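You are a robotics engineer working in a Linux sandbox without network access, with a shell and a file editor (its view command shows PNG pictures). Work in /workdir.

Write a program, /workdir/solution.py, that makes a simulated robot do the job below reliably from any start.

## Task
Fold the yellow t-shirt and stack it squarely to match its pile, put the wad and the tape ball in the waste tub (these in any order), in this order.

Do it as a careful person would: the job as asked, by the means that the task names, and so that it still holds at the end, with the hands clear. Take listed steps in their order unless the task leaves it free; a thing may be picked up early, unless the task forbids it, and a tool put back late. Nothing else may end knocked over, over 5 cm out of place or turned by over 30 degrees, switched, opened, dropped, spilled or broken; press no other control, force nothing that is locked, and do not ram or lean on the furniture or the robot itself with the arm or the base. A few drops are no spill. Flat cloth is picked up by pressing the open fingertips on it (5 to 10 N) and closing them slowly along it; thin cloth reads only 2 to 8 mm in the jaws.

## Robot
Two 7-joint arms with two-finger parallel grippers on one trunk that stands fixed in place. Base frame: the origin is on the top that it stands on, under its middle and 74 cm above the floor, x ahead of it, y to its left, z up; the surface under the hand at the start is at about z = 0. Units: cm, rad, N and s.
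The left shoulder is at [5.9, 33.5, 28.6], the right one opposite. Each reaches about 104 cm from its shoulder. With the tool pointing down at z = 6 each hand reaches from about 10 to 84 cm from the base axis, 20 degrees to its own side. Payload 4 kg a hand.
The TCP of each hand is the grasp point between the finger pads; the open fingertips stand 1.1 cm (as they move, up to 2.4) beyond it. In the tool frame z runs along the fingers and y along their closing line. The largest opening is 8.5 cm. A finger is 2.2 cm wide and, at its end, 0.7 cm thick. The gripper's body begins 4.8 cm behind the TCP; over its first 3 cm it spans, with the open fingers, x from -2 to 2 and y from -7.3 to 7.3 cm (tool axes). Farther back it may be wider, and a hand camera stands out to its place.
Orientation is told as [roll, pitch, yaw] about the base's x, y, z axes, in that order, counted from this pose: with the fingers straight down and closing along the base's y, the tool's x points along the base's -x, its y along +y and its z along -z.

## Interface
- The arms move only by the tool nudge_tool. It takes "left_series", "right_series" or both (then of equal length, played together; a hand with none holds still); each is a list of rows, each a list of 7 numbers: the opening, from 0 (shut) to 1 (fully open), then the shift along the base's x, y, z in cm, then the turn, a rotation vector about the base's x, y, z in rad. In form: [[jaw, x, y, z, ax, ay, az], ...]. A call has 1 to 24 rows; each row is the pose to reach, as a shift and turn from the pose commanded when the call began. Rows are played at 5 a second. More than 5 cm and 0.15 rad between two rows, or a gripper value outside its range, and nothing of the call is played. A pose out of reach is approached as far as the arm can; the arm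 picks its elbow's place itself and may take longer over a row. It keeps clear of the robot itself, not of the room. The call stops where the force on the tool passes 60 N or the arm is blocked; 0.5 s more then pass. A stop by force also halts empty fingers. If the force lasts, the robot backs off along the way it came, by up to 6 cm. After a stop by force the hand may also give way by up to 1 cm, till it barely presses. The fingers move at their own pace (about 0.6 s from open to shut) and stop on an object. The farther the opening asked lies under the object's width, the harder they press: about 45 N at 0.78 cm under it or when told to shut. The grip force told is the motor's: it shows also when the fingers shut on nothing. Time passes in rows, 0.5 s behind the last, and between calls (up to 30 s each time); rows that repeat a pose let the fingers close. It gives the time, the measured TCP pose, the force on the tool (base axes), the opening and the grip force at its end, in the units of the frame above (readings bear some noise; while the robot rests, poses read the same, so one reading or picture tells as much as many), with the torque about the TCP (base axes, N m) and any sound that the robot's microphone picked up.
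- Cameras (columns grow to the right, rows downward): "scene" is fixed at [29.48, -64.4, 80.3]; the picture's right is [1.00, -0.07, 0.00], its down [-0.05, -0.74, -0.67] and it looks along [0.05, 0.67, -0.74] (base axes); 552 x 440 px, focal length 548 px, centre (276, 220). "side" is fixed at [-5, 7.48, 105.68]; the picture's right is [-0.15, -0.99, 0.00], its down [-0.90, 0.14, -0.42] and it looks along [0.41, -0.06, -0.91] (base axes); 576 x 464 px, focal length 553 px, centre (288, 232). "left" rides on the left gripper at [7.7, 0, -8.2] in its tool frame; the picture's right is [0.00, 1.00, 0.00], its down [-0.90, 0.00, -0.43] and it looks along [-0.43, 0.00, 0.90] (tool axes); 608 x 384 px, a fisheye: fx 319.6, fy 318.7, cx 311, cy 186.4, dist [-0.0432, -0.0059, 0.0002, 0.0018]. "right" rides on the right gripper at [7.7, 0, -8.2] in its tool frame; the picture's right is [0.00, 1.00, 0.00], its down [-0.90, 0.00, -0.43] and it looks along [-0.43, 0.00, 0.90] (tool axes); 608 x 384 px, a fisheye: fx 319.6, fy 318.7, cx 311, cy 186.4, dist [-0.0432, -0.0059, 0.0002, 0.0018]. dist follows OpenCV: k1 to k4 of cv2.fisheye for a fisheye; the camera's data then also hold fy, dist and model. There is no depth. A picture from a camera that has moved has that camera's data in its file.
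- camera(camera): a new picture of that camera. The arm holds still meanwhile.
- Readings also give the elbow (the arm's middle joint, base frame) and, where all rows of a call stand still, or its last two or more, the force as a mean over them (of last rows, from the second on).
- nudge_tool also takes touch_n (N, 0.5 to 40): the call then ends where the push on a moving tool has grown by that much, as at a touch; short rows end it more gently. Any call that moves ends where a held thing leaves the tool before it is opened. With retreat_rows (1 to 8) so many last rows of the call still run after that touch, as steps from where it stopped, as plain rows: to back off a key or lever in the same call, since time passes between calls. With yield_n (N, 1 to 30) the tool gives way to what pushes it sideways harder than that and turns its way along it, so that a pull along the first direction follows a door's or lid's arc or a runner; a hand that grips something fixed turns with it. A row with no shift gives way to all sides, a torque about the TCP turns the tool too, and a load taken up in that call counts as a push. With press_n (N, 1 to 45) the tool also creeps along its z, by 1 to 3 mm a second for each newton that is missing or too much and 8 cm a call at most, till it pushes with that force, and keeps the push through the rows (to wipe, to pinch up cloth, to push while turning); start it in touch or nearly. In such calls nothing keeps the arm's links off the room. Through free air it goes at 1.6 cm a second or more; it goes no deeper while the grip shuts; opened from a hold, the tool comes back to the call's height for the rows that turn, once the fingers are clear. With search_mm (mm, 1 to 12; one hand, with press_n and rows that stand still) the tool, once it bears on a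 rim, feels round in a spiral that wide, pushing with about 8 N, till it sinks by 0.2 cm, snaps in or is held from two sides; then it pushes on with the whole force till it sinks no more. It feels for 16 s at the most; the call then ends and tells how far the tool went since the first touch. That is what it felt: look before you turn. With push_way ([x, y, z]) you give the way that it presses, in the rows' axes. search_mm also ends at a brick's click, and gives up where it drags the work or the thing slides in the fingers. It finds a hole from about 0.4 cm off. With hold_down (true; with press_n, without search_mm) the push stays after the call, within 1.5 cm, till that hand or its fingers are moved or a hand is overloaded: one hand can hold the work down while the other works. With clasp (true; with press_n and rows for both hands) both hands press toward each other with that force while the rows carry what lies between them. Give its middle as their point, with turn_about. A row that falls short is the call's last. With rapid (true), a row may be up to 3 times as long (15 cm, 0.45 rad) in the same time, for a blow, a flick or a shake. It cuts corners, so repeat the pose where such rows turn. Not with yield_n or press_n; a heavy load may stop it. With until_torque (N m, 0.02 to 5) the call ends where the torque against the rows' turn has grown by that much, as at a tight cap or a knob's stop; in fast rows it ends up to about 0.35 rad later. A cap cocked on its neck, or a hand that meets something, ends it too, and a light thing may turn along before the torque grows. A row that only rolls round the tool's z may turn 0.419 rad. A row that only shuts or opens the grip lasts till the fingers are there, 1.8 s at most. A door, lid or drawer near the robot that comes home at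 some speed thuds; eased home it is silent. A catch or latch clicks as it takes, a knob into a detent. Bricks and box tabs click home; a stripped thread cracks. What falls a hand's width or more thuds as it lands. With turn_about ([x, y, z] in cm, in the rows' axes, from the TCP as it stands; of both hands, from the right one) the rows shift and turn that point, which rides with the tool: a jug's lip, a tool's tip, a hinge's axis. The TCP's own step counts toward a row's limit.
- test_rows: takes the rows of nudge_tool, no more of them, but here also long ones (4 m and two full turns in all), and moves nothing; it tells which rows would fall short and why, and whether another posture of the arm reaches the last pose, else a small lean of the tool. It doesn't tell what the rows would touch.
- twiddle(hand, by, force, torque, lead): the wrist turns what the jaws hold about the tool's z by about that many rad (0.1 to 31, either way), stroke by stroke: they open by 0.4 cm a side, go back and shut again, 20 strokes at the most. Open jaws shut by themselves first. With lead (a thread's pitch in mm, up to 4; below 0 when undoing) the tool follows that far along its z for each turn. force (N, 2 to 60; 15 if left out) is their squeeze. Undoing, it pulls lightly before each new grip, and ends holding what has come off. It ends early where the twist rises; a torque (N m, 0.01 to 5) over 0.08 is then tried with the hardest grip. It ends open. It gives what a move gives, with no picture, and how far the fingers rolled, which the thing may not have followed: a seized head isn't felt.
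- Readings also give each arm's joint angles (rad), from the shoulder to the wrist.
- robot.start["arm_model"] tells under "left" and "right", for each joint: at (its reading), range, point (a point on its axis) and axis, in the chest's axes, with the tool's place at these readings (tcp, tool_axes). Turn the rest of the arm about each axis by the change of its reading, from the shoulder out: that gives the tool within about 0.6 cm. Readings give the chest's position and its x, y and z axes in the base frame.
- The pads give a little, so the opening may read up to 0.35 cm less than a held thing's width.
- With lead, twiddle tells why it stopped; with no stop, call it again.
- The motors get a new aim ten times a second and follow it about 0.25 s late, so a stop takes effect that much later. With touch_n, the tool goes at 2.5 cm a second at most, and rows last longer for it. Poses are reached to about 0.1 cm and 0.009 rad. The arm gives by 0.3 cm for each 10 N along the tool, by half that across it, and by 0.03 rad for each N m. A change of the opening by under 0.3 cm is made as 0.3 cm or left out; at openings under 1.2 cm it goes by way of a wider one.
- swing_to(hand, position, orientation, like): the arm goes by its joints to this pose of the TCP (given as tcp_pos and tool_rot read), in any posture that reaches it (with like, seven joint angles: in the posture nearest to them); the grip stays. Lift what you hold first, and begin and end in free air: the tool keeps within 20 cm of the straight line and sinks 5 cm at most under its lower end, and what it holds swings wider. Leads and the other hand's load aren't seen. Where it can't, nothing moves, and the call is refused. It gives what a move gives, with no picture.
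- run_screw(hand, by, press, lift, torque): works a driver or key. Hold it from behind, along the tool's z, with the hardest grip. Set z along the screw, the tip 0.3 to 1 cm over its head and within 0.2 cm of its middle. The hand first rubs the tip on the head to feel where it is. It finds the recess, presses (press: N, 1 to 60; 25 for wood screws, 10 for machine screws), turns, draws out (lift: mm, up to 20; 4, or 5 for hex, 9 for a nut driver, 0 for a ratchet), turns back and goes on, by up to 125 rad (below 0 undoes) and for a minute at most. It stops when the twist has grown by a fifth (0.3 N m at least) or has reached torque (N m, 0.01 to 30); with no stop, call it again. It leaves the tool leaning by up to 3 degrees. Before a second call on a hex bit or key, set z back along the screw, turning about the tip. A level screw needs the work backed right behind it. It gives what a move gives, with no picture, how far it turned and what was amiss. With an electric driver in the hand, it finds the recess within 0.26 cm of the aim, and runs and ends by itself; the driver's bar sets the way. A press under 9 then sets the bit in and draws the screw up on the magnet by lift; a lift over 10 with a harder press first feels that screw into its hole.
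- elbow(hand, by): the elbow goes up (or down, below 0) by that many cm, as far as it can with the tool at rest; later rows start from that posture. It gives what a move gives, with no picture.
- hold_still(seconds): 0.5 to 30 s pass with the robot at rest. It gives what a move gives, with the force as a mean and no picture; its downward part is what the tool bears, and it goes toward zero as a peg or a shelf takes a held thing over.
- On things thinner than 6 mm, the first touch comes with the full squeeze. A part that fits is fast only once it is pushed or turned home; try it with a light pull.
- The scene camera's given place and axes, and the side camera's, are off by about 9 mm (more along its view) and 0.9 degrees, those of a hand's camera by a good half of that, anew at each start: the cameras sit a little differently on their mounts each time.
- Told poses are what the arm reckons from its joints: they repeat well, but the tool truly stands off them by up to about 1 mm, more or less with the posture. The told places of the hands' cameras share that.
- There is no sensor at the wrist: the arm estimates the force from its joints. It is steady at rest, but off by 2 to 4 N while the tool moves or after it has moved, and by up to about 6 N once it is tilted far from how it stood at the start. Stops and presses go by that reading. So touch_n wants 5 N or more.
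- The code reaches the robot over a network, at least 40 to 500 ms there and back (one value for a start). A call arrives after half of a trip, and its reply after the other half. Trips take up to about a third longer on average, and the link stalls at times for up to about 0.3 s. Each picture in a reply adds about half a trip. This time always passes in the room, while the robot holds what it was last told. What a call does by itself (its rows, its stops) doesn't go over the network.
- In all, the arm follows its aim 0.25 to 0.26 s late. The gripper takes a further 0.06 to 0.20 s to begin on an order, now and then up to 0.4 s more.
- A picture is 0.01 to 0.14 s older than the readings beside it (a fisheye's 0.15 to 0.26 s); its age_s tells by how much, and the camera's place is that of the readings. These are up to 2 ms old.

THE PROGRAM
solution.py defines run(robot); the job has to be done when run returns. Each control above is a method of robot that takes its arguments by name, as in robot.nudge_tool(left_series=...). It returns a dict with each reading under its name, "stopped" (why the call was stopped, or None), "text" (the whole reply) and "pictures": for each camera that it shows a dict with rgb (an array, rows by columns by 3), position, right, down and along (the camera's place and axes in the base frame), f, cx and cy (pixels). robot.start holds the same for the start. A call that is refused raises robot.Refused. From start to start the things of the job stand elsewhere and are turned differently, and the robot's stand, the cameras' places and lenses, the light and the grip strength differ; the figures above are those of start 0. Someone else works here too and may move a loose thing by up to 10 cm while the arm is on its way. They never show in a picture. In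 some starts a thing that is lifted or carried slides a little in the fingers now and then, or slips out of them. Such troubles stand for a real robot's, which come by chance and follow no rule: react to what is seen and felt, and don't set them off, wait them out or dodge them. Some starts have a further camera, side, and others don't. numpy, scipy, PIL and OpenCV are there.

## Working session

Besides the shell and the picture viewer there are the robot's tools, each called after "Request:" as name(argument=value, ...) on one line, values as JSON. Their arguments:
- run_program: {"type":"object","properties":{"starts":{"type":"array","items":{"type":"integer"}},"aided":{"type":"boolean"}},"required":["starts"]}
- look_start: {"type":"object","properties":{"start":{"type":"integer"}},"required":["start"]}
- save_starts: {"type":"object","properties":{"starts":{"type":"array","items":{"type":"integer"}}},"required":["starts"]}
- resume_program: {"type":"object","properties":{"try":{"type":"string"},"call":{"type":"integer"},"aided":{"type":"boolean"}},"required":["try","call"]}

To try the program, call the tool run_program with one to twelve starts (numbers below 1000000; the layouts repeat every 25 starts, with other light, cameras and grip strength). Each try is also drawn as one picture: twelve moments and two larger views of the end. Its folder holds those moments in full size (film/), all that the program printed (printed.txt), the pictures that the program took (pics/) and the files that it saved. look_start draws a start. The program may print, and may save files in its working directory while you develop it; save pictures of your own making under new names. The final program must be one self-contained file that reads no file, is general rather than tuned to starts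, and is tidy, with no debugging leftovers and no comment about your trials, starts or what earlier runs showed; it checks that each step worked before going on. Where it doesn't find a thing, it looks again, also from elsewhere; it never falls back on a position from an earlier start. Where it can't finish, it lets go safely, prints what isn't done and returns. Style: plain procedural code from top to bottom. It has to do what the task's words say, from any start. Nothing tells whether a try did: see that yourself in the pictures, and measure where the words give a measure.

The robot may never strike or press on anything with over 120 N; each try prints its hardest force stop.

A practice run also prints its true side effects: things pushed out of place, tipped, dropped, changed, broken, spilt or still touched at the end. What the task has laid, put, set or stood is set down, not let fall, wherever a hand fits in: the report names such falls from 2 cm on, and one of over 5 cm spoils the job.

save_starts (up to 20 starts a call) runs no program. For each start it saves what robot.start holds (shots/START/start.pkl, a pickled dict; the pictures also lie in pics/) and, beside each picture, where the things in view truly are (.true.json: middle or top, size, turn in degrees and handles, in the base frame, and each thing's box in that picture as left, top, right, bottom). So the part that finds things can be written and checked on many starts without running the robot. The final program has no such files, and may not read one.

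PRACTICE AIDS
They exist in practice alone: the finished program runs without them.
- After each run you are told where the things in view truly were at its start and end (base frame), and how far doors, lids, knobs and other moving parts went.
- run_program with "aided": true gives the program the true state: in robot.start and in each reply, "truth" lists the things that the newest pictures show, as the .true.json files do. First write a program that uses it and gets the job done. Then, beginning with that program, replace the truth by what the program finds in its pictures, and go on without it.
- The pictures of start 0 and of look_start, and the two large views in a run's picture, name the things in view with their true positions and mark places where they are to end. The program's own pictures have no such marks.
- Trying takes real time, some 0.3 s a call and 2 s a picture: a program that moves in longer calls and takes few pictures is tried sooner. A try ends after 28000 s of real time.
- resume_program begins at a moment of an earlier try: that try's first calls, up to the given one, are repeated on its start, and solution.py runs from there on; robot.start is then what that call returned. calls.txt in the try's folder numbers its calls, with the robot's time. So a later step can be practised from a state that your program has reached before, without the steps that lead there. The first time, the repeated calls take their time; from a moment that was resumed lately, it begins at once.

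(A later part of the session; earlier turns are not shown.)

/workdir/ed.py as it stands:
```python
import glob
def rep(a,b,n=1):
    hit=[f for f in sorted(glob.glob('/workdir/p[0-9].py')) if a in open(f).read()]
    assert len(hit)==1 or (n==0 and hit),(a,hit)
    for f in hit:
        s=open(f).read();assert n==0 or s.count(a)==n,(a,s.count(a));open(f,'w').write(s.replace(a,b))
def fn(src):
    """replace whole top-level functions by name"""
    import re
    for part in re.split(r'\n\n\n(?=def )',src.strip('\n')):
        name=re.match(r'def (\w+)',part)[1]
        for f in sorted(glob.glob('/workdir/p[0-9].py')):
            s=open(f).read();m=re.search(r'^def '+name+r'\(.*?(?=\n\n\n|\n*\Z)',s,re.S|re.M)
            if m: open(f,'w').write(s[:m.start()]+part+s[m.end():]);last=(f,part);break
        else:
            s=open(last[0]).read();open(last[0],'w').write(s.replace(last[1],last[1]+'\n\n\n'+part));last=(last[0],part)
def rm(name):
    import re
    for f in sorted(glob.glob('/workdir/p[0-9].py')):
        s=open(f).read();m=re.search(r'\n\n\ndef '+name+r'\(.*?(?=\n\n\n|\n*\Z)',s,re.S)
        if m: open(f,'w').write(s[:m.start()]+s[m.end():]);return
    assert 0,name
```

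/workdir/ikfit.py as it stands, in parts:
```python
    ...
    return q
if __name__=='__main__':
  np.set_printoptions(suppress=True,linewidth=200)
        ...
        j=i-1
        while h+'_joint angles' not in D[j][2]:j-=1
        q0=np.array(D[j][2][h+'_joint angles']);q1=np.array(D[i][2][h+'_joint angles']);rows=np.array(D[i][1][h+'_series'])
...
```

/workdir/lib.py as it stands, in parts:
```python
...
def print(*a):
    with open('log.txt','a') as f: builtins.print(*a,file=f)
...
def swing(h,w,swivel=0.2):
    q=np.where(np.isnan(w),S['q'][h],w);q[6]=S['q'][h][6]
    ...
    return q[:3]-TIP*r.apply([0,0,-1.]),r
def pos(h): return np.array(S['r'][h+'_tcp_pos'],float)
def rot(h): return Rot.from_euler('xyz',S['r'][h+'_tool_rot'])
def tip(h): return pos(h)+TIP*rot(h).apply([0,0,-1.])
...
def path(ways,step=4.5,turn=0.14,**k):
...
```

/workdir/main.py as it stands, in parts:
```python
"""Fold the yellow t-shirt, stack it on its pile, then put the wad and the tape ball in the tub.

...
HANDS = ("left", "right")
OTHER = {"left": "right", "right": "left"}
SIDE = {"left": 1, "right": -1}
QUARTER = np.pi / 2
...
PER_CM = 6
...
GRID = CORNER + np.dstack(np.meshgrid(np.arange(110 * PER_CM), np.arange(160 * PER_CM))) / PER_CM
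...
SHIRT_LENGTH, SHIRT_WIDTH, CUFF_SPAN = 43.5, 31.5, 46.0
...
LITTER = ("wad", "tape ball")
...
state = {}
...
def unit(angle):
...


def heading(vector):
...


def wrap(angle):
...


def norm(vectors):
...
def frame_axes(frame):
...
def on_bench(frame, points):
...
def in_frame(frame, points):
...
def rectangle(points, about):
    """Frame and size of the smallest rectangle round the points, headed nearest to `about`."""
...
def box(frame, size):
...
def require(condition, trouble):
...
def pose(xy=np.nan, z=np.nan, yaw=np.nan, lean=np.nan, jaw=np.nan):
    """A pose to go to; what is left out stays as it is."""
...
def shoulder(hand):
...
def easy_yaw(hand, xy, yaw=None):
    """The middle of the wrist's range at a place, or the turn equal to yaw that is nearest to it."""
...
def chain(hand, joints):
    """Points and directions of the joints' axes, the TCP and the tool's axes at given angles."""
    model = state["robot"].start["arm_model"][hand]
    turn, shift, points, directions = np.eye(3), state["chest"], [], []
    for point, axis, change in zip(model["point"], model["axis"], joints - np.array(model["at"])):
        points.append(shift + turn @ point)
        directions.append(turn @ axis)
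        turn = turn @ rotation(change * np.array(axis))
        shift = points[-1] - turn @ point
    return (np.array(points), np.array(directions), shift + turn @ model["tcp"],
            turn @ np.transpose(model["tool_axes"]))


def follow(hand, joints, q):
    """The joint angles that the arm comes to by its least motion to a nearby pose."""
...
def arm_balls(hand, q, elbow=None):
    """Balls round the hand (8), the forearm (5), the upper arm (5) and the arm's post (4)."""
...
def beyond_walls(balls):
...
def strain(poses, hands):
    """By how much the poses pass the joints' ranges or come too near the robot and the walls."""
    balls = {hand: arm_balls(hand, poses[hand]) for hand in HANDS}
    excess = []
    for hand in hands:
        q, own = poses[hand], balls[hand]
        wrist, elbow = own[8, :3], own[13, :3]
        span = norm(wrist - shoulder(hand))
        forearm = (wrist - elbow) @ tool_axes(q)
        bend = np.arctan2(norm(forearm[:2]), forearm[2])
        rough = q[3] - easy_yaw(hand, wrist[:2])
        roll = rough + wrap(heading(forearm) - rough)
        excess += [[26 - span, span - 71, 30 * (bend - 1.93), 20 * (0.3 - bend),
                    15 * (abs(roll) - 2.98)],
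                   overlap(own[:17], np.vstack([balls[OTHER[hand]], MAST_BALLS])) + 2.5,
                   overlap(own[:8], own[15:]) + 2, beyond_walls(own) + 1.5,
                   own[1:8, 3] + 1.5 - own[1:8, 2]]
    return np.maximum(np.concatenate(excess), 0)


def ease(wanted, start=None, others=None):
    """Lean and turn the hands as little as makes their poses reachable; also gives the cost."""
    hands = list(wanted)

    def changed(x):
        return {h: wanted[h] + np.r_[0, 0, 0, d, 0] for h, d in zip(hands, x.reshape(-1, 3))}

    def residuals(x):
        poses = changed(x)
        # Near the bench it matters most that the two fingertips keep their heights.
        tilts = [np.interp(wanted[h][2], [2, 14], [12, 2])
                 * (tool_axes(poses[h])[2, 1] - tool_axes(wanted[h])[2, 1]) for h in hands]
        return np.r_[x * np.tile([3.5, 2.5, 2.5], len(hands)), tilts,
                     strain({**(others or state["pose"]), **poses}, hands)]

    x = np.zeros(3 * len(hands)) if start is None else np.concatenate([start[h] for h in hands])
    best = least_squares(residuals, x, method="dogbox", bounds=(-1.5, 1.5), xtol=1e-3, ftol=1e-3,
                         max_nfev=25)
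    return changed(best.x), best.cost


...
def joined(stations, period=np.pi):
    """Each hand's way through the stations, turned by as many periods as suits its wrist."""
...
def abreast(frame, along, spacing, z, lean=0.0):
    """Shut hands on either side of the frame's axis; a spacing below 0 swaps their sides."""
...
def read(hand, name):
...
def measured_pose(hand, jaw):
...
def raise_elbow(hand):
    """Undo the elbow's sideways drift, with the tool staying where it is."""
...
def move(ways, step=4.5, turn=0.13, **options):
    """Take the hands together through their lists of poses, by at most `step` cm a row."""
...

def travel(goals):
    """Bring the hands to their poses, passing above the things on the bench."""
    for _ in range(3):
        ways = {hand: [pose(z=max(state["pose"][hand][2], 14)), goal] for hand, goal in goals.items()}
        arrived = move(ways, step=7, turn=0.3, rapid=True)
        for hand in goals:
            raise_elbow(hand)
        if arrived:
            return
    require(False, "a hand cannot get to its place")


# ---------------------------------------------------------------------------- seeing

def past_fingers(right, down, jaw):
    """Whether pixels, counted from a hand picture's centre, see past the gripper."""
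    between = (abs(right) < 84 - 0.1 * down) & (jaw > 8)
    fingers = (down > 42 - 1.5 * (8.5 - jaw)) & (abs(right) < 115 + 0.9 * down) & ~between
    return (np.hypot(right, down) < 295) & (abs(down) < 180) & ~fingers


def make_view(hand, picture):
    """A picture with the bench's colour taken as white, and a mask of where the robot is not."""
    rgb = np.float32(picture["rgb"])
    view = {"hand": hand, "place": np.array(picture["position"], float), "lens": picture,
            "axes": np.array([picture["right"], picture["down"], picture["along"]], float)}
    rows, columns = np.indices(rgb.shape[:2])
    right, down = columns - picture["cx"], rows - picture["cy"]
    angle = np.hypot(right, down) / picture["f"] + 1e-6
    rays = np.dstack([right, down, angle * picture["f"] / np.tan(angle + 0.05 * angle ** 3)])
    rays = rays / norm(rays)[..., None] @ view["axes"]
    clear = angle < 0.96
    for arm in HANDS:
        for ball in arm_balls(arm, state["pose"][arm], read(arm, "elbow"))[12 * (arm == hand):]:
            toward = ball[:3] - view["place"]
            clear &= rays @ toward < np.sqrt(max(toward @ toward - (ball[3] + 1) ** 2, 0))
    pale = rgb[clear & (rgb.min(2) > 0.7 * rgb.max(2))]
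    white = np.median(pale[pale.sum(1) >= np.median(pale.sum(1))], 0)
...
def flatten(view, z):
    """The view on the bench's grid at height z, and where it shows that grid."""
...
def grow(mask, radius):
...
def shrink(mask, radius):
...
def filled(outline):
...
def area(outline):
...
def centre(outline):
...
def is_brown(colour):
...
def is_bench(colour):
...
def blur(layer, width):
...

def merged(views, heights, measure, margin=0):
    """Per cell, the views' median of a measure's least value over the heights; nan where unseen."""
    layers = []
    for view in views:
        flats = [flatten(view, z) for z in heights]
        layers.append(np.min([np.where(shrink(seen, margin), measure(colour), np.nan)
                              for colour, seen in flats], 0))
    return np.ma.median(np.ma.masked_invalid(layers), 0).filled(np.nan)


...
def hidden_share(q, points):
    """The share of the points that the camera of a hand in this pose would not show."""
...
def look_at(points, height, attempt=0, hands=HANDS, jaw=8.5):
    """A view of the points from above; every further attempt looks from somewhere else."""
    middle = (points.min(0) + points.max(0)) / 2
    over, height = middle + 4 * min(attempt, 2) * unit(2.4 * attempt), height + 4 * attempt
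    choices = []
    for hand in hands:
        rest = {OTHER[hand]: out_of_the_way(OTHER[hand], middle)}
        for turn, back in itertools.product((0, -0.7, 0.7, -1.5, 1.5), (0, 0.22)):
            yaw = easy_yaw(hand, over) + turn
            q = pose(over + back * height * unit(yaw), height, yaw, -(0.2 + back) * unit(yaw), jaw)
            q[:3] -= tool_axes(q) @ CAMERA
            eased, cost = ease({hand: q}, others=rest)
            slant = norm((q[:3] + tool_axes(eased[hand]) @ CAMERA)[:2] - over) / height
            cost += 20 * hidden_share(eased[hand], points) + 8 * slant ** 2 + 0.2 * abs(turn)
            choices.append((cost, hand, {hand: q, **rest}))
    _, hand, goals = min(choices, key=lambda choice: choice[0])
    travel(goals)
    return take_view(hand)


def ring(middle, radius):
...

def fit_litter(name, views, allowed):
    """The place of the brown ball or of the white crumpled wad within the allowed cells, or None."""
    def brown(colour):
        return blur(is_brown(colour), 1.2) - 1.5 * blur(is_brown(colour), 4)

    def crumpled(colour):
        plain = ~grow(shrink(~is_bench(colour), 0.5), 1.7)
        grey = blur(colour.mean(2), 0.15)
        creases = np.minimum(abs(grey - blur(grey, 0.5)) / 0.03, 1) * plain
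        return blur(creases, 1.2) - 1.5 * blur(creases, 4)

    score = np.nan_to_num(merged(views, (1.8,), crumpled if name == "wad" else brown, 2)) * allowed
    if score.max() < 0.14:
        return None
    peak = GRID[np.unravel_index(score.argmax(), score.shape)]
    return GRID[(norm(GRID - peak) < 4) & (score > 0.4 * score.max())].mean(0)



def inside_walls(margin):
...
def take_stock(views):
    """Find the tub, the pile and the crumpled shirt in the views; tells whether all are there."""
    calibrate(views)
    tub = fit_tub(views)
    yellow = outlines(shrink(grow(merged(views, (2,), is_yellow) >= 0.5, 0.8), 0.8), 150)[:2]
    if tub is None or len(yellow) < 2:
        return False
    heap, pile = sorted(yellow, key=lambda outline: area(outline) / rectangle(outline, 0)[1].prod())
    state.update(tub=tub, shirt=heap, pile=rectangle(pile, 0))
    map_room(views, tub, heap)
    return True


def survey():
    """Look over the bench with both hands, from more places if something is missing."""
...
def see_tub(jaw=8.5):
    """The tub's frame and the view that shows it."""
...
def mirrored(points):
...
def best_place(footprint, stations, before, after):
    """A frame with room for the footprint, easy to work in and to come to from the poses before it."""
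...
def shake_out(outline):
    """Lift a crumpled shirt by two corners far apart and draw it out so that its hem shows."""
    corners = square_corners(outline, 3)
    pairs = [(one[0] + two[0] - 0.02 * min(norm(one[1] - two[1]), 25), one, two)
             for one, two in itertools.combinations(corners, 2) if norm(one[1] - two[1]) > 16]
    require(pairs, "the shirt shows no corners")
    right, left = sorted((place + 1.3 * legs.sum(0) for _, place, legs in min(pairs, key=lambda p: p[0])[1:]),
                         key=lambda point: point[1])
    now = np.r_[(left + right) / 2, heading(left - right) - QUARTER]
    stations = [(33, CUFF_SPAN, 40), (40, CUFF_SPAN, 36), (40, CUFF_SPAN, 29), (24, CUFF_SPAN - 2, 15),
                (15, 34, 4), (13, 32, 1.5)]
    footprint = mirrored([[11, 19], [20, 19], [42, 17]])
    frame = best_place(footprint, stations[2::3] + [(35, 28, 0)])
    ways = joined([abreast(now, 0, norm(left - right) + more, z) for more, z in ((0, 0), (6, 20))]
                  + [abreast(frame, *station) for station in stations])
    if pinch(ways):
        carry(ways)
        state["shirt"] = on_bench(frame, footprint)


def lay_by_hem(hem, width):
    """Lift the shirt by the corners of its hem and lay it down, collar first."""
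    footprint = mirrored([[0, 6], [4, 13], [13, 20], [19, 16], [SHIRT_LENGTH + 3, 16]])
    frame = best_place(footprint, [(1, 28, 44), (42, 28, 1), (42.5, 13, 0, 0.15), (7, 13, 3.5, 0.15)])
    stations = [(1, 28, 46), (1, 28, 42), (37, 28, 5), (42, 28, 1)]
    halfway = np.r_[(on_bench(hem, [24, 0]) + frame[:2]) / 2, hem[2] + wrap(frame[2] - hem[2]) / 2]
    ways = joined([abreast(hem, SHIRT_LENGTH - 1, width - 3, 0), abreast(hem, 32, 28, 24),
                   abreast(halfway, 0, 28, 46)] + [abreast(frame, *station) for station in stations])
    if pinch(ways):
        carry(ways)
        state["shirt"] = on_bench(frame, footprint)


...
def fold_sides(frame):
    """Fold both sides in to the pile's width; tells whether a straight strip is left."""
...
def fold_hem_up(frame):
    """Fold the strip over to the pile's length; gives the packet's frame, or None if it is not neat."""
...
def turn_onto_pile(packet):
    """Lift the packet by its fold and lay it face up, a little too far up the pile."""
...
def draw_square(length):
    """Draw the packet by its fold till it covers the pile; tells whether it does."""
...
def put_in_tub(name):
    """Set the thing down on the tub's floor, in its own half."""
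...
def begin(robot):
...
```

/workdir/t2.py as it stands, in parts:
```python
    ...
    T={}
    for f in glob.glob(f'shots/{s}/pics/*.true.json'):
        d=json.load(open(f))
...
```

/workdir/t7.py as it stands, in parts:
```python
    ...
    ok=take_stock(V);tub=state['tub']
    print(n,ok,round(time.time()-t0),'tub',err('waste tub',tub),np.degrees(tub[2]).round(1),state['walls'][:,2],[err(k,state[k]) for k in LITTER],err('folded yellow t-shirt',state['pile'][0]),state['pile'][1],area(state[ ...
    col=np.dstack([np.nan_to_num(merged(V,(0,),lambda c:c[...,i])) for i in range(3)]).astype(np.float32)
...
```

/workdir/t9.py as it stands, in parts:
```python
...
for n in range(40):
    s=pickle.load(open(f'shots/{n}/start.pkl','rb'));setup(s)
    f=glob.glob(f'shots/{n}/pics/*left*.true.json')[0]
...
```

View /workdir/v/a.png

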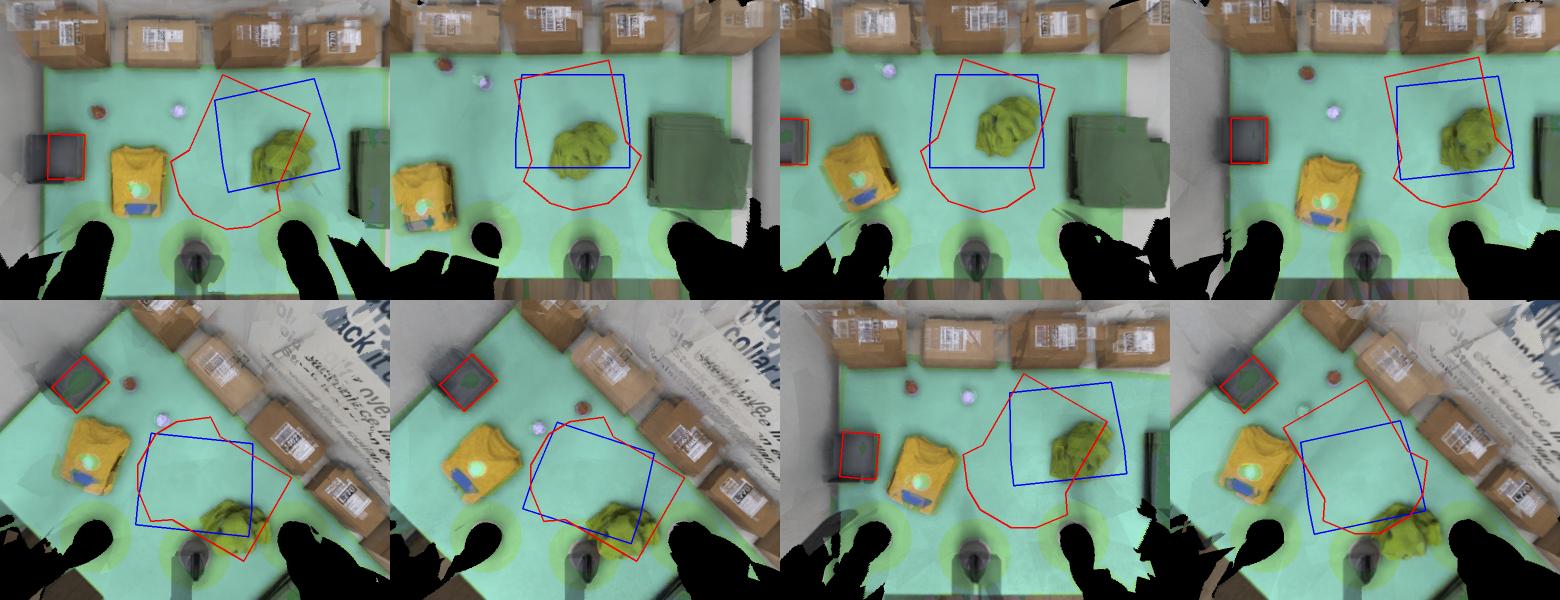

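```bash
cd /workdir && python - <<'E'
from ed import *
rep('''np.where(shrink(seen, margin), measure(colour), np.nan)
                              for colour, seen in flats], 0))''','''np.where(seen, measure(colour), np.nan) for colour, seen in flats], 0))''')
rep('def merged(views, heights, measure, margin=0):','def merged(views, heights, measure):')
fn('''
def fit_litter(name, views, allowed):
    """The place of the white creased wad or of the brown ball within the allowed cells, or None."""
    score = 0
    for view in views:
        colour, seen = flatten(view, 1.8)
        if name == "wad":
            grey = blur(colour.mean(2), 0.15)
            plain = ~grow(shrink(~is_bench(colour), 0.5), 1.7)
            sign = np.minimum(abs(grey - blur(grey, 0.5)) / 0.03, 1) * plain
        else:
            sign = is_brown(colour)
        spot = blur(sign, 1.2) - 1.5 * blur(sign, 4)
        score = score + spot * ((spot > 0.08) & shrink(seen, 2) & allowed)
    if score.max() < 0.15:
        return None
    peak = GRID[np.unravel_index(score.argmax(), score.shape)]
    return GRID[(norm(GRID - peak) < 4) & (score > 0.4 * score.max())].mean(0)
''')
rep('''    frame = best_place(footprint, stations[2::3] + [(35, 28, 0)])
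    ways = joined([abreast(now, 0, norm(left - right) + more, z) for more, z in ((0, 0), (6, 20))]
                  + [abreast(frame, *station) for station in stations])''','''    lift = [abreast(now, 0, norm(left - right) + more, z) for more, z in ((0, 0), (6, 20))]
    frame = best_place(footprint, stations[2::3] + [(35, 28, 0)], lift[0], [])
    ways = joined(lift + [abreast(frame, *station) for station in stations])''')
rep('''    frame = best_place(footprint, [(1, 28, 44), (42, 28, 1), (42.5, 13, 0, 0.15), (7, 13, 3.5, 0.15)])
''','''    grip = abreast(hem, SHIRT_LENGTH - 1, width - 3, 0)
    frame = best_place(footprint, [(1, 28, 44), (42, 28, 1), (42.5, 13, 0, 0.15), (7, 13, 3.5, 0.15)],
                       grip, [abreast(state["pile"][0], 0, 14, 5.5, 0.15)])
''')
rep('''joined([abreast(hem, SHIRT_LENGTH - 1, width - 3, 0), abreast(hem, 32, 28, 24),
                   abreast(halfway, 0, 28, 46)] + [''','''joined([grip, abreast(hem, 28, 28, 24), abreast(halfway, 0, 28, 46)]
                  + [''')
rep("state.update(tub=tub, shirt=heap, pile=rectangle(pile, 0))","state.update(tub=tub, shirt=heap, pile=rectangle(pile, tub[2]))")
E
cat > wrapdev.py <<'E'
import sys,os,time,pickle,traceback,builtins
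import numpy as np,cv2
np.set_printoptions(suppress=True,precision=1,linewidth=250)
def go(M,robot,body=None,resume=None):
    S=M.state;t0=time.time();N={'call':0 if resume is None else resume[1],'pic':0}
    def log(*a):
        with open('log.txt','a') as f: builtins.print(*a,file=f)
    def short(x):
        if isinstance(x,np.ndarray): return np.array2string(x,precision=2) if x.size<9 else f'<{x.shape}>'
        if isinstance(x,(tuple,list)): return '('+', '.join(map(short,x))+')' if len(x)<5 else f'<{len(x)}>'
        if isinstance(x,dict): return '{'+','.join(map(str,x))[:12]+'}'
        if isinstance(x,float): return f'{x:.2f}'
        return str(x)
    class R:
        start=robot.start;Refused=robot.Refused
        def __getattr__(s,name):
            def f(**k):
                try: r=getattr(robot,name)(**k)
                except robot.Refused as e: log('   ! refused',name,str(e)[:200]);raise
                N['call']+=1
                if r.get('truth'): N['truth']=r['truth']
                if name!='camera':
                    log(f"    #{N['call']} {name[:5]} {len(k.get('left_series') or k.get('right_series') or [])} t={r['time_s']:.0f}",*[f"| {np.array(r[h+'_tcp_pos'])} F{np.array(r[h+'_contact_force']).round()} w{r[h+'_width']} e{np.array(r[h+'_elbow']).round()} j7 {r[h+'_joint angles'][6]:.1f}" for h in M.HANDS if h+'_series' in k or k.get('hand')==h])
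                    for l in r['text'].split('\n'):
                        if not(l.startswith(('left_','right_','chest','time_s')) or 'joints allow' in l or not l.strip()): log('   !',l[:240])
                    if r['stopped']: log('   ! STOP',r['stopped'])
                return r
            return f
    def traced(name):
        g=getattr(M,name)
        def f(*a,**k):
            if name in SAVE: pickle.dump(({k:v for k,v in S.items() if k!='robot'},a,dict(robot.start,pictures=None) if resume is None else N['start']),open(f"st_{N['call']:03d}_{name}.pk",'wb'));log(f"> {name} at #{N['call']}")
            r=g(*a,**k)
            log(f"{name}{short(a)[:60]} -> {short(r)} #{N['call']} wall={time.time()-t0:.0f}",*([[float(M.read(h,'width')) for h in a[0]]] if name in('pinch','scoop') else []))
            return r
        setattr(M,name,f)
    SAVE=('spread_shirt','fold_sides','fold_hem_up','turn_onto_pile','draw_square','put_in_tub')
    for n in SAVE+('take_stock','best_place','find_hem','lies_flat','pinch','scoop','carry','see_pile','see_tub','see_litter','pick_up','lies_in_tub','shake_out','lay_by_hem')+tuple(getattr(M,'_T',())):
        if hasattr(M,n): traced(n)
    tv=M.make_view
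    def make_view(hand,p):
        v=tv(hand,p);N['pic']+=1
        pickle.dump({**p,'rgb':cv2.imencode('.png',p['rgb'])[1],'hand':hand,'pose':dict(S['pose']),'mount':S['mount'],'truth':N.pop('truth',None),'read':{k:x for k,x in S['reading'].items() if k not in('pictures','truth','text','arm_model')}},open(f"v{N['call']:03d}{hand[0]}.pk",'wb'))
        return v
    M.make_view=make_view
    sc=M.see_cloth
    def see_cloth(*a,**k):
        col,out=sc(*a,**k);c=M.centre(out);im=np.uint8(np.clip(col*190,0,255))
        cv2.polylines(im,[np.int32(np.round((M.box(*S['pile'])-M.CORNER)*M.PER_CM))],True,(255,0,0))
        im=cv2.getRectSubPix(im,(360,360),tuple(map(float,((c-M.CORNER)*M.PER_CM).round())))
        cv2.imwrite(f"c{N['call']:03d}.png",im.transpose(1,0,2)[::-1,::-1,::-1])
        f,s=M.rectangle(out,0);log(f"  cloth #{N['call']} rect {f[:2]} {np.degrees(f[2]):.0f} {s} area {M.area(out):.0f}")
        return col,out
    M.see_cloth=see_cloth
    r=R()
    try:
        if resume is None: (body or M.run)(r)
        else:
            import glob
            st,args,N['start']=pickle.load(open(sorted(glob.glob(f'/workdir/runs/{resume[0]}/st_{resume[1]:03d}_*.pk'))[0],'rb'))
            R.start=N['start'];S.update(st,robot=r,reading=robot.start);body(*args)
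    except Exception: log(traceback.format_exc());builtins.print(traceback.format_exc()[-200:])
    log('END wall',round(time.time()-t0))
E
cat > mk.py <<'E'
"""mk.py [python expression for go's further arguments]: writes a dev solution.py"""
import sys,time,shutil,os
import dv
os.makedirs('/workdir/ver',exist_ok=True);n='m'+time.strftime('%d%H%M%S');shutil.copy('/workdir/main.py',f'/workdir/ver/{n}.py')
open('/workdir/solution.py','w').write(f'''import sys
sys.path[:0]=['/workdir','/workdir/ver']
import wrapdev, {n} as M
def run(robot):
    wrapdev.go(M,robot,{sys.argv[1] if len(sys.argv)>1 else ''})
''')
E
cat > fake.py <<'E'
"""kinematic stand-in for the robot, with a scripted shirt"""
from dv import *
import json,os
def truth(s):
    T={}
    for f in glob.glob(f'shots/{s}/pics/*.true.json'):
        d=json.load(open(f));d=d if isinstance(d,list) else d.get('things',d)
        for t in d:
            if 'centre' in t and not(t['name'].startswith('folded yellow') and t['centre'][2]<2): T[t['name']]=t
    return T
class Fake:
    class Refused(Exception):pass
    def __init__(s,n):
        s.start=pickle.load(open(f'shots/{n}/start.pkl','rb'));s.r=dict(s.start);s.j={h:np.array(s.start[h+'_joint angles']) for h in HANDS};s.rows=0;s.sw=0;s.tag='';s.worst={}
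    def note(s,k,v):
        if v>s.worst.get(k,(0,))[0]: s.worst[k]=(round(float(v),2),s.rows)
    def nudge_tool(s,**k):
        hs=[h for h in HANDS if h+'_series' in k];m=3 if k.get('rapid') else 1
        b={h:(np.array(s.r[h+'_tcp_pos']),Rotation.from_euler('xyz',s.r[h+'_tool_rot'])) for h in hs};s.r=dict(s.r);keep=state['reading']
        for i in range(len(k[hs[0]+'_series'])):
            s.rows+=1
            for h in hs:
                w=np.array(k[h+'_series'][i]);p=b[h][0]+w[1:4];R=Rotation.from_rotvec(w[4:])*b[h][1]
                if norm(p-s.r[h+'_tcp_pos'])>5*m or (R*Rotation.from_euler('xyz',s.r[h+'_tool_rot']).inv()).magnitude()>.15*m: s.note('ROW',1)
                s.r[h+'_tcp_pos']=p;s.r[h+'_tool_rot']=R.as_euler('xyz');s.r[h+'_width']=max(w[0]*8.5,4 if 'tub' in s.tag else .9)
                state['reading']=s.r;s.j[h]=follow(h,s.j[h],measured_pose(h,0));s.upd(h)
                rg=np.array(s.start['arm_model'][h]['range']);ex=np.maximum(rg[:,0]-s.j[h],s.j[h]-rg[:,1]);s.note(f'{h[0]}j{ex.argmax()+1}',ex.max())
            e=strain({h:measured_pose(h,0) for h in HANDS},HANDS);s.note(f's{e.argmax()//(len(e)//2)}.{e.argmax()%(len(e)//2)}',e.max()*(e.max()>1.5))
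        state['reading']=keep;return s.r
    def upd(s,h): s.r[h+'_joint angles']=s.j[h];s.r[h+'_elbow']=chain(h,s.j[h])[0][3]
    def swing_to(s,hand,like,**k):
        s.sw+=1;s.j[hand]=follow(hand,np.array(like),state['pose'][hand]);s.r=dict(s.r);s.upd(hand);return s.r
def sim(n,verbose=False):
    T=truth(n);r=Fake(n);begin(r);c=lambda k:np.array(T[k]['centre'][:2]);turn=-np.pi/4 if n%25 in(12,13,18) else 0
    tub=np.r_[c('waste tub'),turn];R=in_frame(tub,GRID);heap=c('yellow t-shirt')
    feet=norm(GRID[:,:,None]-[[6,33],[6,-33],[0,0]]).min(2)
    pile=(np.r_[c('folded yellow t-shirt'),wrap(np.radians(T['folded yellow t-shirt']['yaw']+90))],np.array([22.4,18.7]))
    bare=(R[...,0]<28.6)&(R[...,1]<8)&~((R[...,1]<-93)&(R[...,0]<9))&(feet>5.5)&~filled(box(*pile))&(norm(GRID-c('wad'))>2.2)&(norm(GRID-c('tape ball'))>2.2)&(GRID[...,0]>-3)
    f,l=frame_axes(tub);W=np.array([[*l,tub[:2]@l+8.5],[*f,tub[:2]@f+41.6],[*-l,max(49,36-heap@l)]])
    def stock(v): state.update(tub=tub,pile=pile,shirt=ring(heap,12),walls=W,bench=bare,room=(ndimage.distance_transform_edt(bare)-ndimage.distance_transform_edt(~bare))/PER_CM,**{k:c(k) for k in LITTER});return True
    M.take_stock=stock;M.take_view=lambda h:r.__dict__.update(cam=h);M.make_view=lambda *a:None
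    def look(e):
        reach=norm(e-centre(e)).max();look_at(centre(e)+(1+3/reach)*(e-centre(e)),np.clip(30+reach,42,56));r.note('hid',hidden_share(state['pose'][r.cam],dense(e)))
    dense=lambda P:np.concatenate(np.linspace(P,np.roll(P,-1,0),60,endpoint=False).transpose(1,0,2))
    F=[];bp=best_place
    M.best_place=lambda *a:(F.append(bp(*a)),F[-1])[1]
    def stage(t):
        if r.worst: print('    ',r.tag,r.worst)
        r.worst={};r.tag=t
    def see(e,z,without=None):
        o=dense(Q.pop(0));look(o);return None,o
    M.see_cloth=see
    try:
        stage('survey');survey();look(ring(heap,12))
        cf=CUFF(T,turn);M.square_corners=lambda o,l:[(0,p,np.zeros((2,2))) for p in cf]
        stage('lay1');shake_out(None);look(state['shirt'])
        stage('lay2');lay_by_hem(np.r_[on_bench(F[0],[-7.5,0]),F[0][2]],31);look(state['shirt']);fr=F[1];state['shirt']=dense(state['shirt'])
        half=on_bench(fr,[[0,9],[43.5,9],[43.5,-16],[19,-16],[13,-20],[0,-6]]);strip=on_bench(fr,mirrored([[0,9.3],[43.5,9.3]]));pk=on_bench(fr,mirrored([[0,9.3],[23,9.3]]))
        Q=[half,strip,pk,box(*pile),pk,box(*pile),box(*pile)]
        stage('sides');fold_sides(fr)
        stage('half');p=fold_hem_up(fr)
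        PP=[-8,1,-6];M.blue_patches=lambda c,o:[box(np.r_[on_bench(pile[0],[PP.pop(0),0]),pile[0][2]],np.array([3,10]))]
        stage('turn');L=turn_onto_pile(p)
        stage('draw');draw_square(L)
        M.fit_litter=lambda k,*a:c(k);M.fit_tub=lambda v:tub;M.lies_in_tub=lambda k:see_tub() and True
        for k in LITTER: stage('tub '+k);put_in_tub(k)
    except RuntimeError as e: print('    FAIL',r.tag,e)
    stage('');print(n,'rows',r.rows,'swings',r.sw,[(f[:2],round(np.degrees(f[2]))) for f in F],flush=True)
def CUFF(T,turn):
    return on_bench(np.r_[T['yellow t-shirt']['centre'][:2],turn],np.array([[50.6,-36.2],[35.3,-21.8]])-[44,-29])
if __name__=='__main__':
    for n in sys.argv[1:]: t0=time.time();sim(int(n));print('     cpu',round(time.time()-t0))
E
python t7.py 18 | head -1; python fake.py 3 0
```

```text
18 True 8 tub [-0.5 -0.1] -47.9 [76.4 54.9 49. ] [array([-0.4, -0.2]), array([-0.1,  0. ])] [-0.5  0.6] [22.45 18.92] 0.7140262023145371
     lay1 {'s0.16': (2.08, 28), 's0.15': (3.87, 29), 's0.14': (6.19, 30), 's0.13': (8.95, 31), 's0.8': (9.24, 32)}
     lay2 {'s0.1': (1.97, 181), 'hid': (0.06, 191)}
     sides {'s0.8': (7.23, 270), 's0.11': (8.96, 271)}
     half {'s0.1': (2.52, 289), 'rj4': (0.14, 323), 's1.0': (6.12, 322), 's1.3': (5.79, 324), 'rj7': (0.04, 326), 's1.4': (1.74, 327)}
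     turn {'s1.1': (1.8, 417), 'lj4': (0.33, 439), 's0.0': (9.56, 435)}
    FAIL draw an elbow has no room by the wall
     draw {'lj4': (0.33, 440), 's0.0': (2.69, 440), 'lj7': (4.65, 442), 's0.4': (64.02, 445), 'lj5': (3.11, 452)}
3 rows 452 swings 8 [(array([ 18., -26.]), 6), (array([17., -3.]), -30)]
     cpu 8
     survey {'s0.19': (2.05, 23)}
     lay1 {'s0.19': (2.05, 24), 's0.16': (1.76, 26), 's0.15': (3.79, 27), 's0.14': (7.08, 29), 's0.13': (9.84, 30), 's0.8': (7.34, 32), 's1.3': (1.64, 89)}
     lay2 {'s1.2': (1.69, 144), 'rj6': (0.16, 148), 'hid': (0.07, 189)}
     sides {'s0.9': (5.83, 193), 's0.11': (9.34, 194), 's0.8': (6.22, 195), 's0.12': (9.12, 226), 's0.13': (4.61, 238)}
     half {'rj4': (0.29, 316), 's1.0': (9.14, 314), 's1.4': (49.64, 316), 'rj7': (0.5, 320)}
     turn {'s1.0': (1.54, 379), 's1.4': (1.8, 390), 'lj4': (0.19, 426), 's0.0': (7.32, 426)}
     draw {'s1.8': (2.29, 466)}
     tub tape ball {'s0.3': (5.59, 561)}
0 rows 613 swings 15 [(array([ 14., -31.]), 18), (array([11., -6.]), -24)]
     cpu 10
```

```bash
cd /workdir && python - <<'E'
from ed import *
rep('''[[26 - span, span - 71, 30 * (bend - 1.93), 20 * (0.3 - bend),
                    15 * (abs(roll) - 2.98)],''','''[[26 - span, span - 71, 30 * (bend - 1.93), 20 * (0.3 - bend),
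                    15 * (abs(roll) - 2.98), 16 - norm((wrist - shoulder(hand))[:2])],''')
rep('''    x = np.zeros(3 * len(hands)) if start is None else np.concatenate([start[h] for h in hands])
    best = least_squares(residuals, x, method="dogbox", bounds=(-1.5, 1.5), xtol=1e-3, ftol=1e-3,
                         max_nfev=25)
    return changed(best.x), best.cost
''','''    def solved(x):
        return least_squares(residuals, np.ravel(x), method="dogbox", bounds=(-1.5, 1.5),
                             xtol=1e-3, ftol=1e-3, max_nfev=25)

    best = solved([np.zeros(3) if start is None else start[hand] for hand in hands])
    if start is None and best.cost > 1.5:
        leaning = [solved([np.r_[0, 0.5 * unit(angle)]] * len(hands)) for angle in np.arange(4) * QUARTER]
        best = min([best] + leaning, key=lambda fit: fit.cost)
    return changed(best.x), best.cost
''')
fn('''
def travel(goals):
    """Bring the hands to their poses, above the things on the bench and clear of each other."""
    for _ in range(3):
        low = [hand for hand in HANDS if state["pose"][hand][2] < 13]
        if low:
            move({hand: [pose(z=14)] for hand in low})
        ends = {**state["pose"], **ease(goals)[0]}
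        routes = [[ends]]
        for hand in HANDS:
            home = {hand: resting_pose(hand, 0)}
            routes += [[{**state["pose"], hand: ends[hand]}, ends],
                       [{**state["pose"], **home}, {**ends, **home}, ends]]
        routes = [[poses for leg in zip([state["pose"]] + route, route) for poses in swing(*leg)]
                  for route in routes]
        route = min(routes, key=lambda route: sum(0.3 + (strain(poses, HANDS) ** 2).sum() for poses in route))
        state["wanted"].update(state["pose"])
        arrived = move({h: [poses[h] for poses in route] for h in HANDS}, step=7.5, turn=0.33, rapid=True)
        for hand in goals:
            raise_elbow(hand)
        if arrived:
            state["wanted"].update(goals)
            return
    require(False, "a hand cannot get to its place")


def out_of_the_way(hand, place):
    """A resting pose in which the arm leaves a place free."""
    choices = []
    for outward in np.radians(np.arange(-40, 71, 10)):
        q = resting_pose(hand, SIDE[hand] * outward)
        balls = arm_balls(hand, q)[:15]
        needed = np.linspace(place, shoulder(OTHER[hand])[:2], 6)
        distance = min(norm(balls[:, :2] - place).min(), cdist(balls[:, :2], needed).min() + 12, 38)
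        choices.append((5 * max(beyond_walls(balls).max() + 2, 0) - distance + 2 * abs(outward), q))
    return min(choices, key=lambda choice: choice[0])[1]
''')
rep('''def travel(goals):''','''def swing(starts, ends):
    """Poses that take each hand round its own arm's base from one pose to another."""
    spans = {}
    for hand in HANDS:
        spans[hand] = []
        for q in (starts[hand], ends[hand]):
            frame = np.r_[shoulder(hand)[:2], heading(arm_balls(hand, q)[8, :3] - shoulder(hand))]
            spans[hand].append(np.r_[in_frame(frame, q[:2]), q[2:4], frame_axes(frame) @ q[4:6], q[6], frame])
    count = max(max(norm(d[:3]) / 6.5, norm(d[3:6]) / 0.28) for d in (ends[h] - starts[h] for h in HANDS))
    ways = [[pose(on_bench(x[7:], x[:2]), x[2], x[3], x[4:6] @ frame_axes(x[7:]), x[6])
             for x in np.linspace(*spans[hand], int(count) + 2)[1:]] for hand in HANDS]
    return [dict(zip(HANDS, poses)) for poses in zip(*ways)]


def resting_pose(hand, azimuth):
    xy = shoulder(hand)[:2] + 38 * unit(azimuth)
    return pose(xy, 18, easy_yaw(hand, xy), 0, state["pose"][hand][6])


def travel(goals):''')
rep('''(0, -0.7, 0.7, -1.5, 1.5), (0, 0.22)''','''np.linspace(-2.4, 2.4, 7), (0, 0.22)''')
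rep('''8 * slant ** 2 + 0.2 * abs(turn)
            choices.append((cost, hand, {hand: q, **rest}))''','''8 * slant ** 2 + 0.2 * abs(turn)
            cost += 0.1 * max(25 - cdist(arm_balls(OTHER[hand], rest[OTHER[hand]])[:15, :2], points).min(), 0)
            choices.append((cost, hand, {**eased, **rest}))''')
E
cat > fk.sh <<'E'
export OMP_NUM_THREADS=1 OPENBLAS_NUM_THREADS=1
python -c 'import dv'; export NOBUILD=1; echo "$@" | tr ' ' '\n' | xargs -P2 -I{} sh -c 'python fake.py {} > /tmp/fk{}.txt 2>&1'; for n in "$@"; do grep -v cpu /tmp/fk$n.txt | sed "s/'//g; s/array//g"; done
E
sed -i 's/^build()/import os\nif not os.environ.get("NOBUILD"): build()/' dv.py; sed -i 's/e.max()>1.5/e.max()>2.0/' fake.py; bash fk.sh 3 0 1 8 12 13 16 18
```

```text
     lay2 {rj6: (0.01, 139), hid: (0.06, 178)}
     half {rj4: (0.14, 305), s1.0: (6.12, 304), s1.3: (5.79, 306), rj7: (0.09, 308)}
     turn {lj4: (0.32, 409), s0.0: (9.56, 405), s0.5: (3.97, 409)}
     draw {lj3: (3.19, 410)}
     tub wad {s0.3: (2.27, 491)}
     tub tape ball {s0.3: (4.13, 549)}
3 rows 594 swings 10 [(([ 18., -26.]), 6), (([17., -3.]), -30)]
     lay2 {s1.5: (5.09, 142), rj6: (0.13, 146), hid: (0.06, 185)}
     half {rj4: (0.29, 316), s1.0: (9.14, 314), s1.4: (49.64, 316), rj7: (0.33, 319)}
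     turn {lj4: (0.19, 430), s0.0: (7.32, 430)}
     draw {s1.9: (2.29, 488)}
     tub tape ball {s0.3: (5.59, 570)}
0 rows 615 swings 9 [(([ 14., -31.]), 18), (([11., -6.]), -24)]
    FAIL survey an elbow has no room by the wall
     survey {s0.32: (25.72, 1), s0.31: (20.3, 4), lj4: (0.07, 7), lj1: (0.01, 32), lj3: (0.1, 34)}
1 rows 44 swings 1 []
     lay1 {s0.2: (4.39, 68), lj6: (0.03, 68)}
     lay2 {lj6: (0.17, 140), s0.2: (8.55, 140), hid: (0.09, 184)}
     sides {s0.14: (6.97, 217)}
     half {rj4: (0.06, 333), s1.0: (3.19, 333)}
    FAIL turn an elbow has no room by the wall
     turn {rj7: (0.65, 441), lj4: (0.17, 441), s0.0: (6.58, 441)}
8 rows 442 swings 4 [(([ 17., -31.]), 6), (([ 16., -32.]), 12)]
     lay1 {lj4: (0.21, 99), s0.0: (8.09, 99), rj4: (0.15, 99), hid: (0.11, 116)}
     lay2 {s1.2: (11.53, 163), rj6: (0.53, 208), s0.19: (11.65, 164), s0.18: (7.73, 169), rj4: (0.0, 192), s1.0: (4.48, 192), s1.3: (5.78, 190), hid: (0.01, 208)}
     sides {rj4: (0.23, 235), s1.0: (8.58, 236), s1.3: (4.95, 221), s0.14: (2.58, 257)}
     half {rj4: (0.15, 335), s1.0: (6.27, 335), s0.21: (3.21, 361)}
     turn {s0.18: (6.85, 452), s0.17: (2.46, 457), rj7: (0.41, 472), s1.4: (6.99, 472)}
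12 rows 690 swings 18 [(([-2.,  1.]), 0), (([35., 16.]), -120)]
     lay1 {lj7: (0.69, 67), s0.4: (71.37, 67), rj4: (0.14, 84), s1.5: (2.05, 79), s1.0: (5.75, 84), lj4: (0.12, 87), s0.0: (6.09, 88)}
     lay2 {s1.3: (5.4, 171), rj6: (0.38, 145), s0.18: (8.22, 151), s0.19: (11.48, 146), lj6: (0.11, 145), s1.2: (11.77, 144), rj4: (31.38, 180), s1.0: (3.94, 173), hid: (0.06, 189)}
     sides {rj4: (0.28, 217), s1.0: (9.89, 217), s1.3: (5.97, 202), s0.16: (2.15, 242), s0.14: (8.05, 282), s0.15: (4.97, 280), s0.13: (7.09, 281)}
     half {rj4: (0.14, 306), s1.0: (5.75, 312), s0.21: (2.22, 338)}
     turn {s0.17: (3.39, 431), s0.18: (8.77, 425)}
     draw {lj4: (0.12, 499), s0.0: (5.23, 500)}
     tub wad {s0.3: (3.49, 531)}
13 rows 637 swings 22 [(([-1.,  6.]), -18), (([38., 13.]), -126)]
     lay1 {hid: (0.01, 95)}
     lay2 {s0.2: (6.76, 131), lj6: (0.12, 131), hid: (0.06, 172)}
     sides {s0.14: (7.83, 218)}
     half {rj4: (0.12, 343), s1.0: (4.97, 344)}
     turn {s0.4: (8.31, 421), lj7: (0.25, 421), rj7: (0.6, 465), s1.4: (4.78, 465), lj4: (0.02, 465)}
     draw {rj7: (0.31, 468), s1.14: (3.86, 512), s0.22: (4.18, 513)}
     tub tape ball {s0.3: (3.2, 635)}
16 rows 653 swings 9 [(([ 13., -35.]), 12), (([ 13., -30.]), 30)]
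     lay1 {lj7: (0.66, 80), lj4: (0.19, 100), rj4: (0.14, 101), s0.0: (7.8, 101), hid: (0.1, 114)}
     lay2 {s1.2: (11.52, 160), rj6: (0.41, 163), rj4: (0.16, 161), s0.19: (11.5, 162), s0.18: (8.6, 167), s1.3: (4.78, 188), s1.0: (2.9, 190), hid: (0.06, 220)}
     sides {s1.3: (3.62, 231), rj4: (0.14, 245), s1.0: (5.23, 247), s1.4: (7.49, 245)}
     half {rj4: (0.1, 345), s1.0: (4.63, 345), s0.21: (3.63, 371)}
     turn {s0.20: (2.4, 453), s0.18: (7.75, 457), s0.17: (3.37, 462), s1.4: (4.05, 477)}
     draw {lj4: (0.22, 518), s0.0: (7.97, 518)}
     tub wad {s0.3: (2.13, 557)}
18 rows 682 swings 18 [(([-1.,  1.]), 0), (([37., 18.]), -120)]
```

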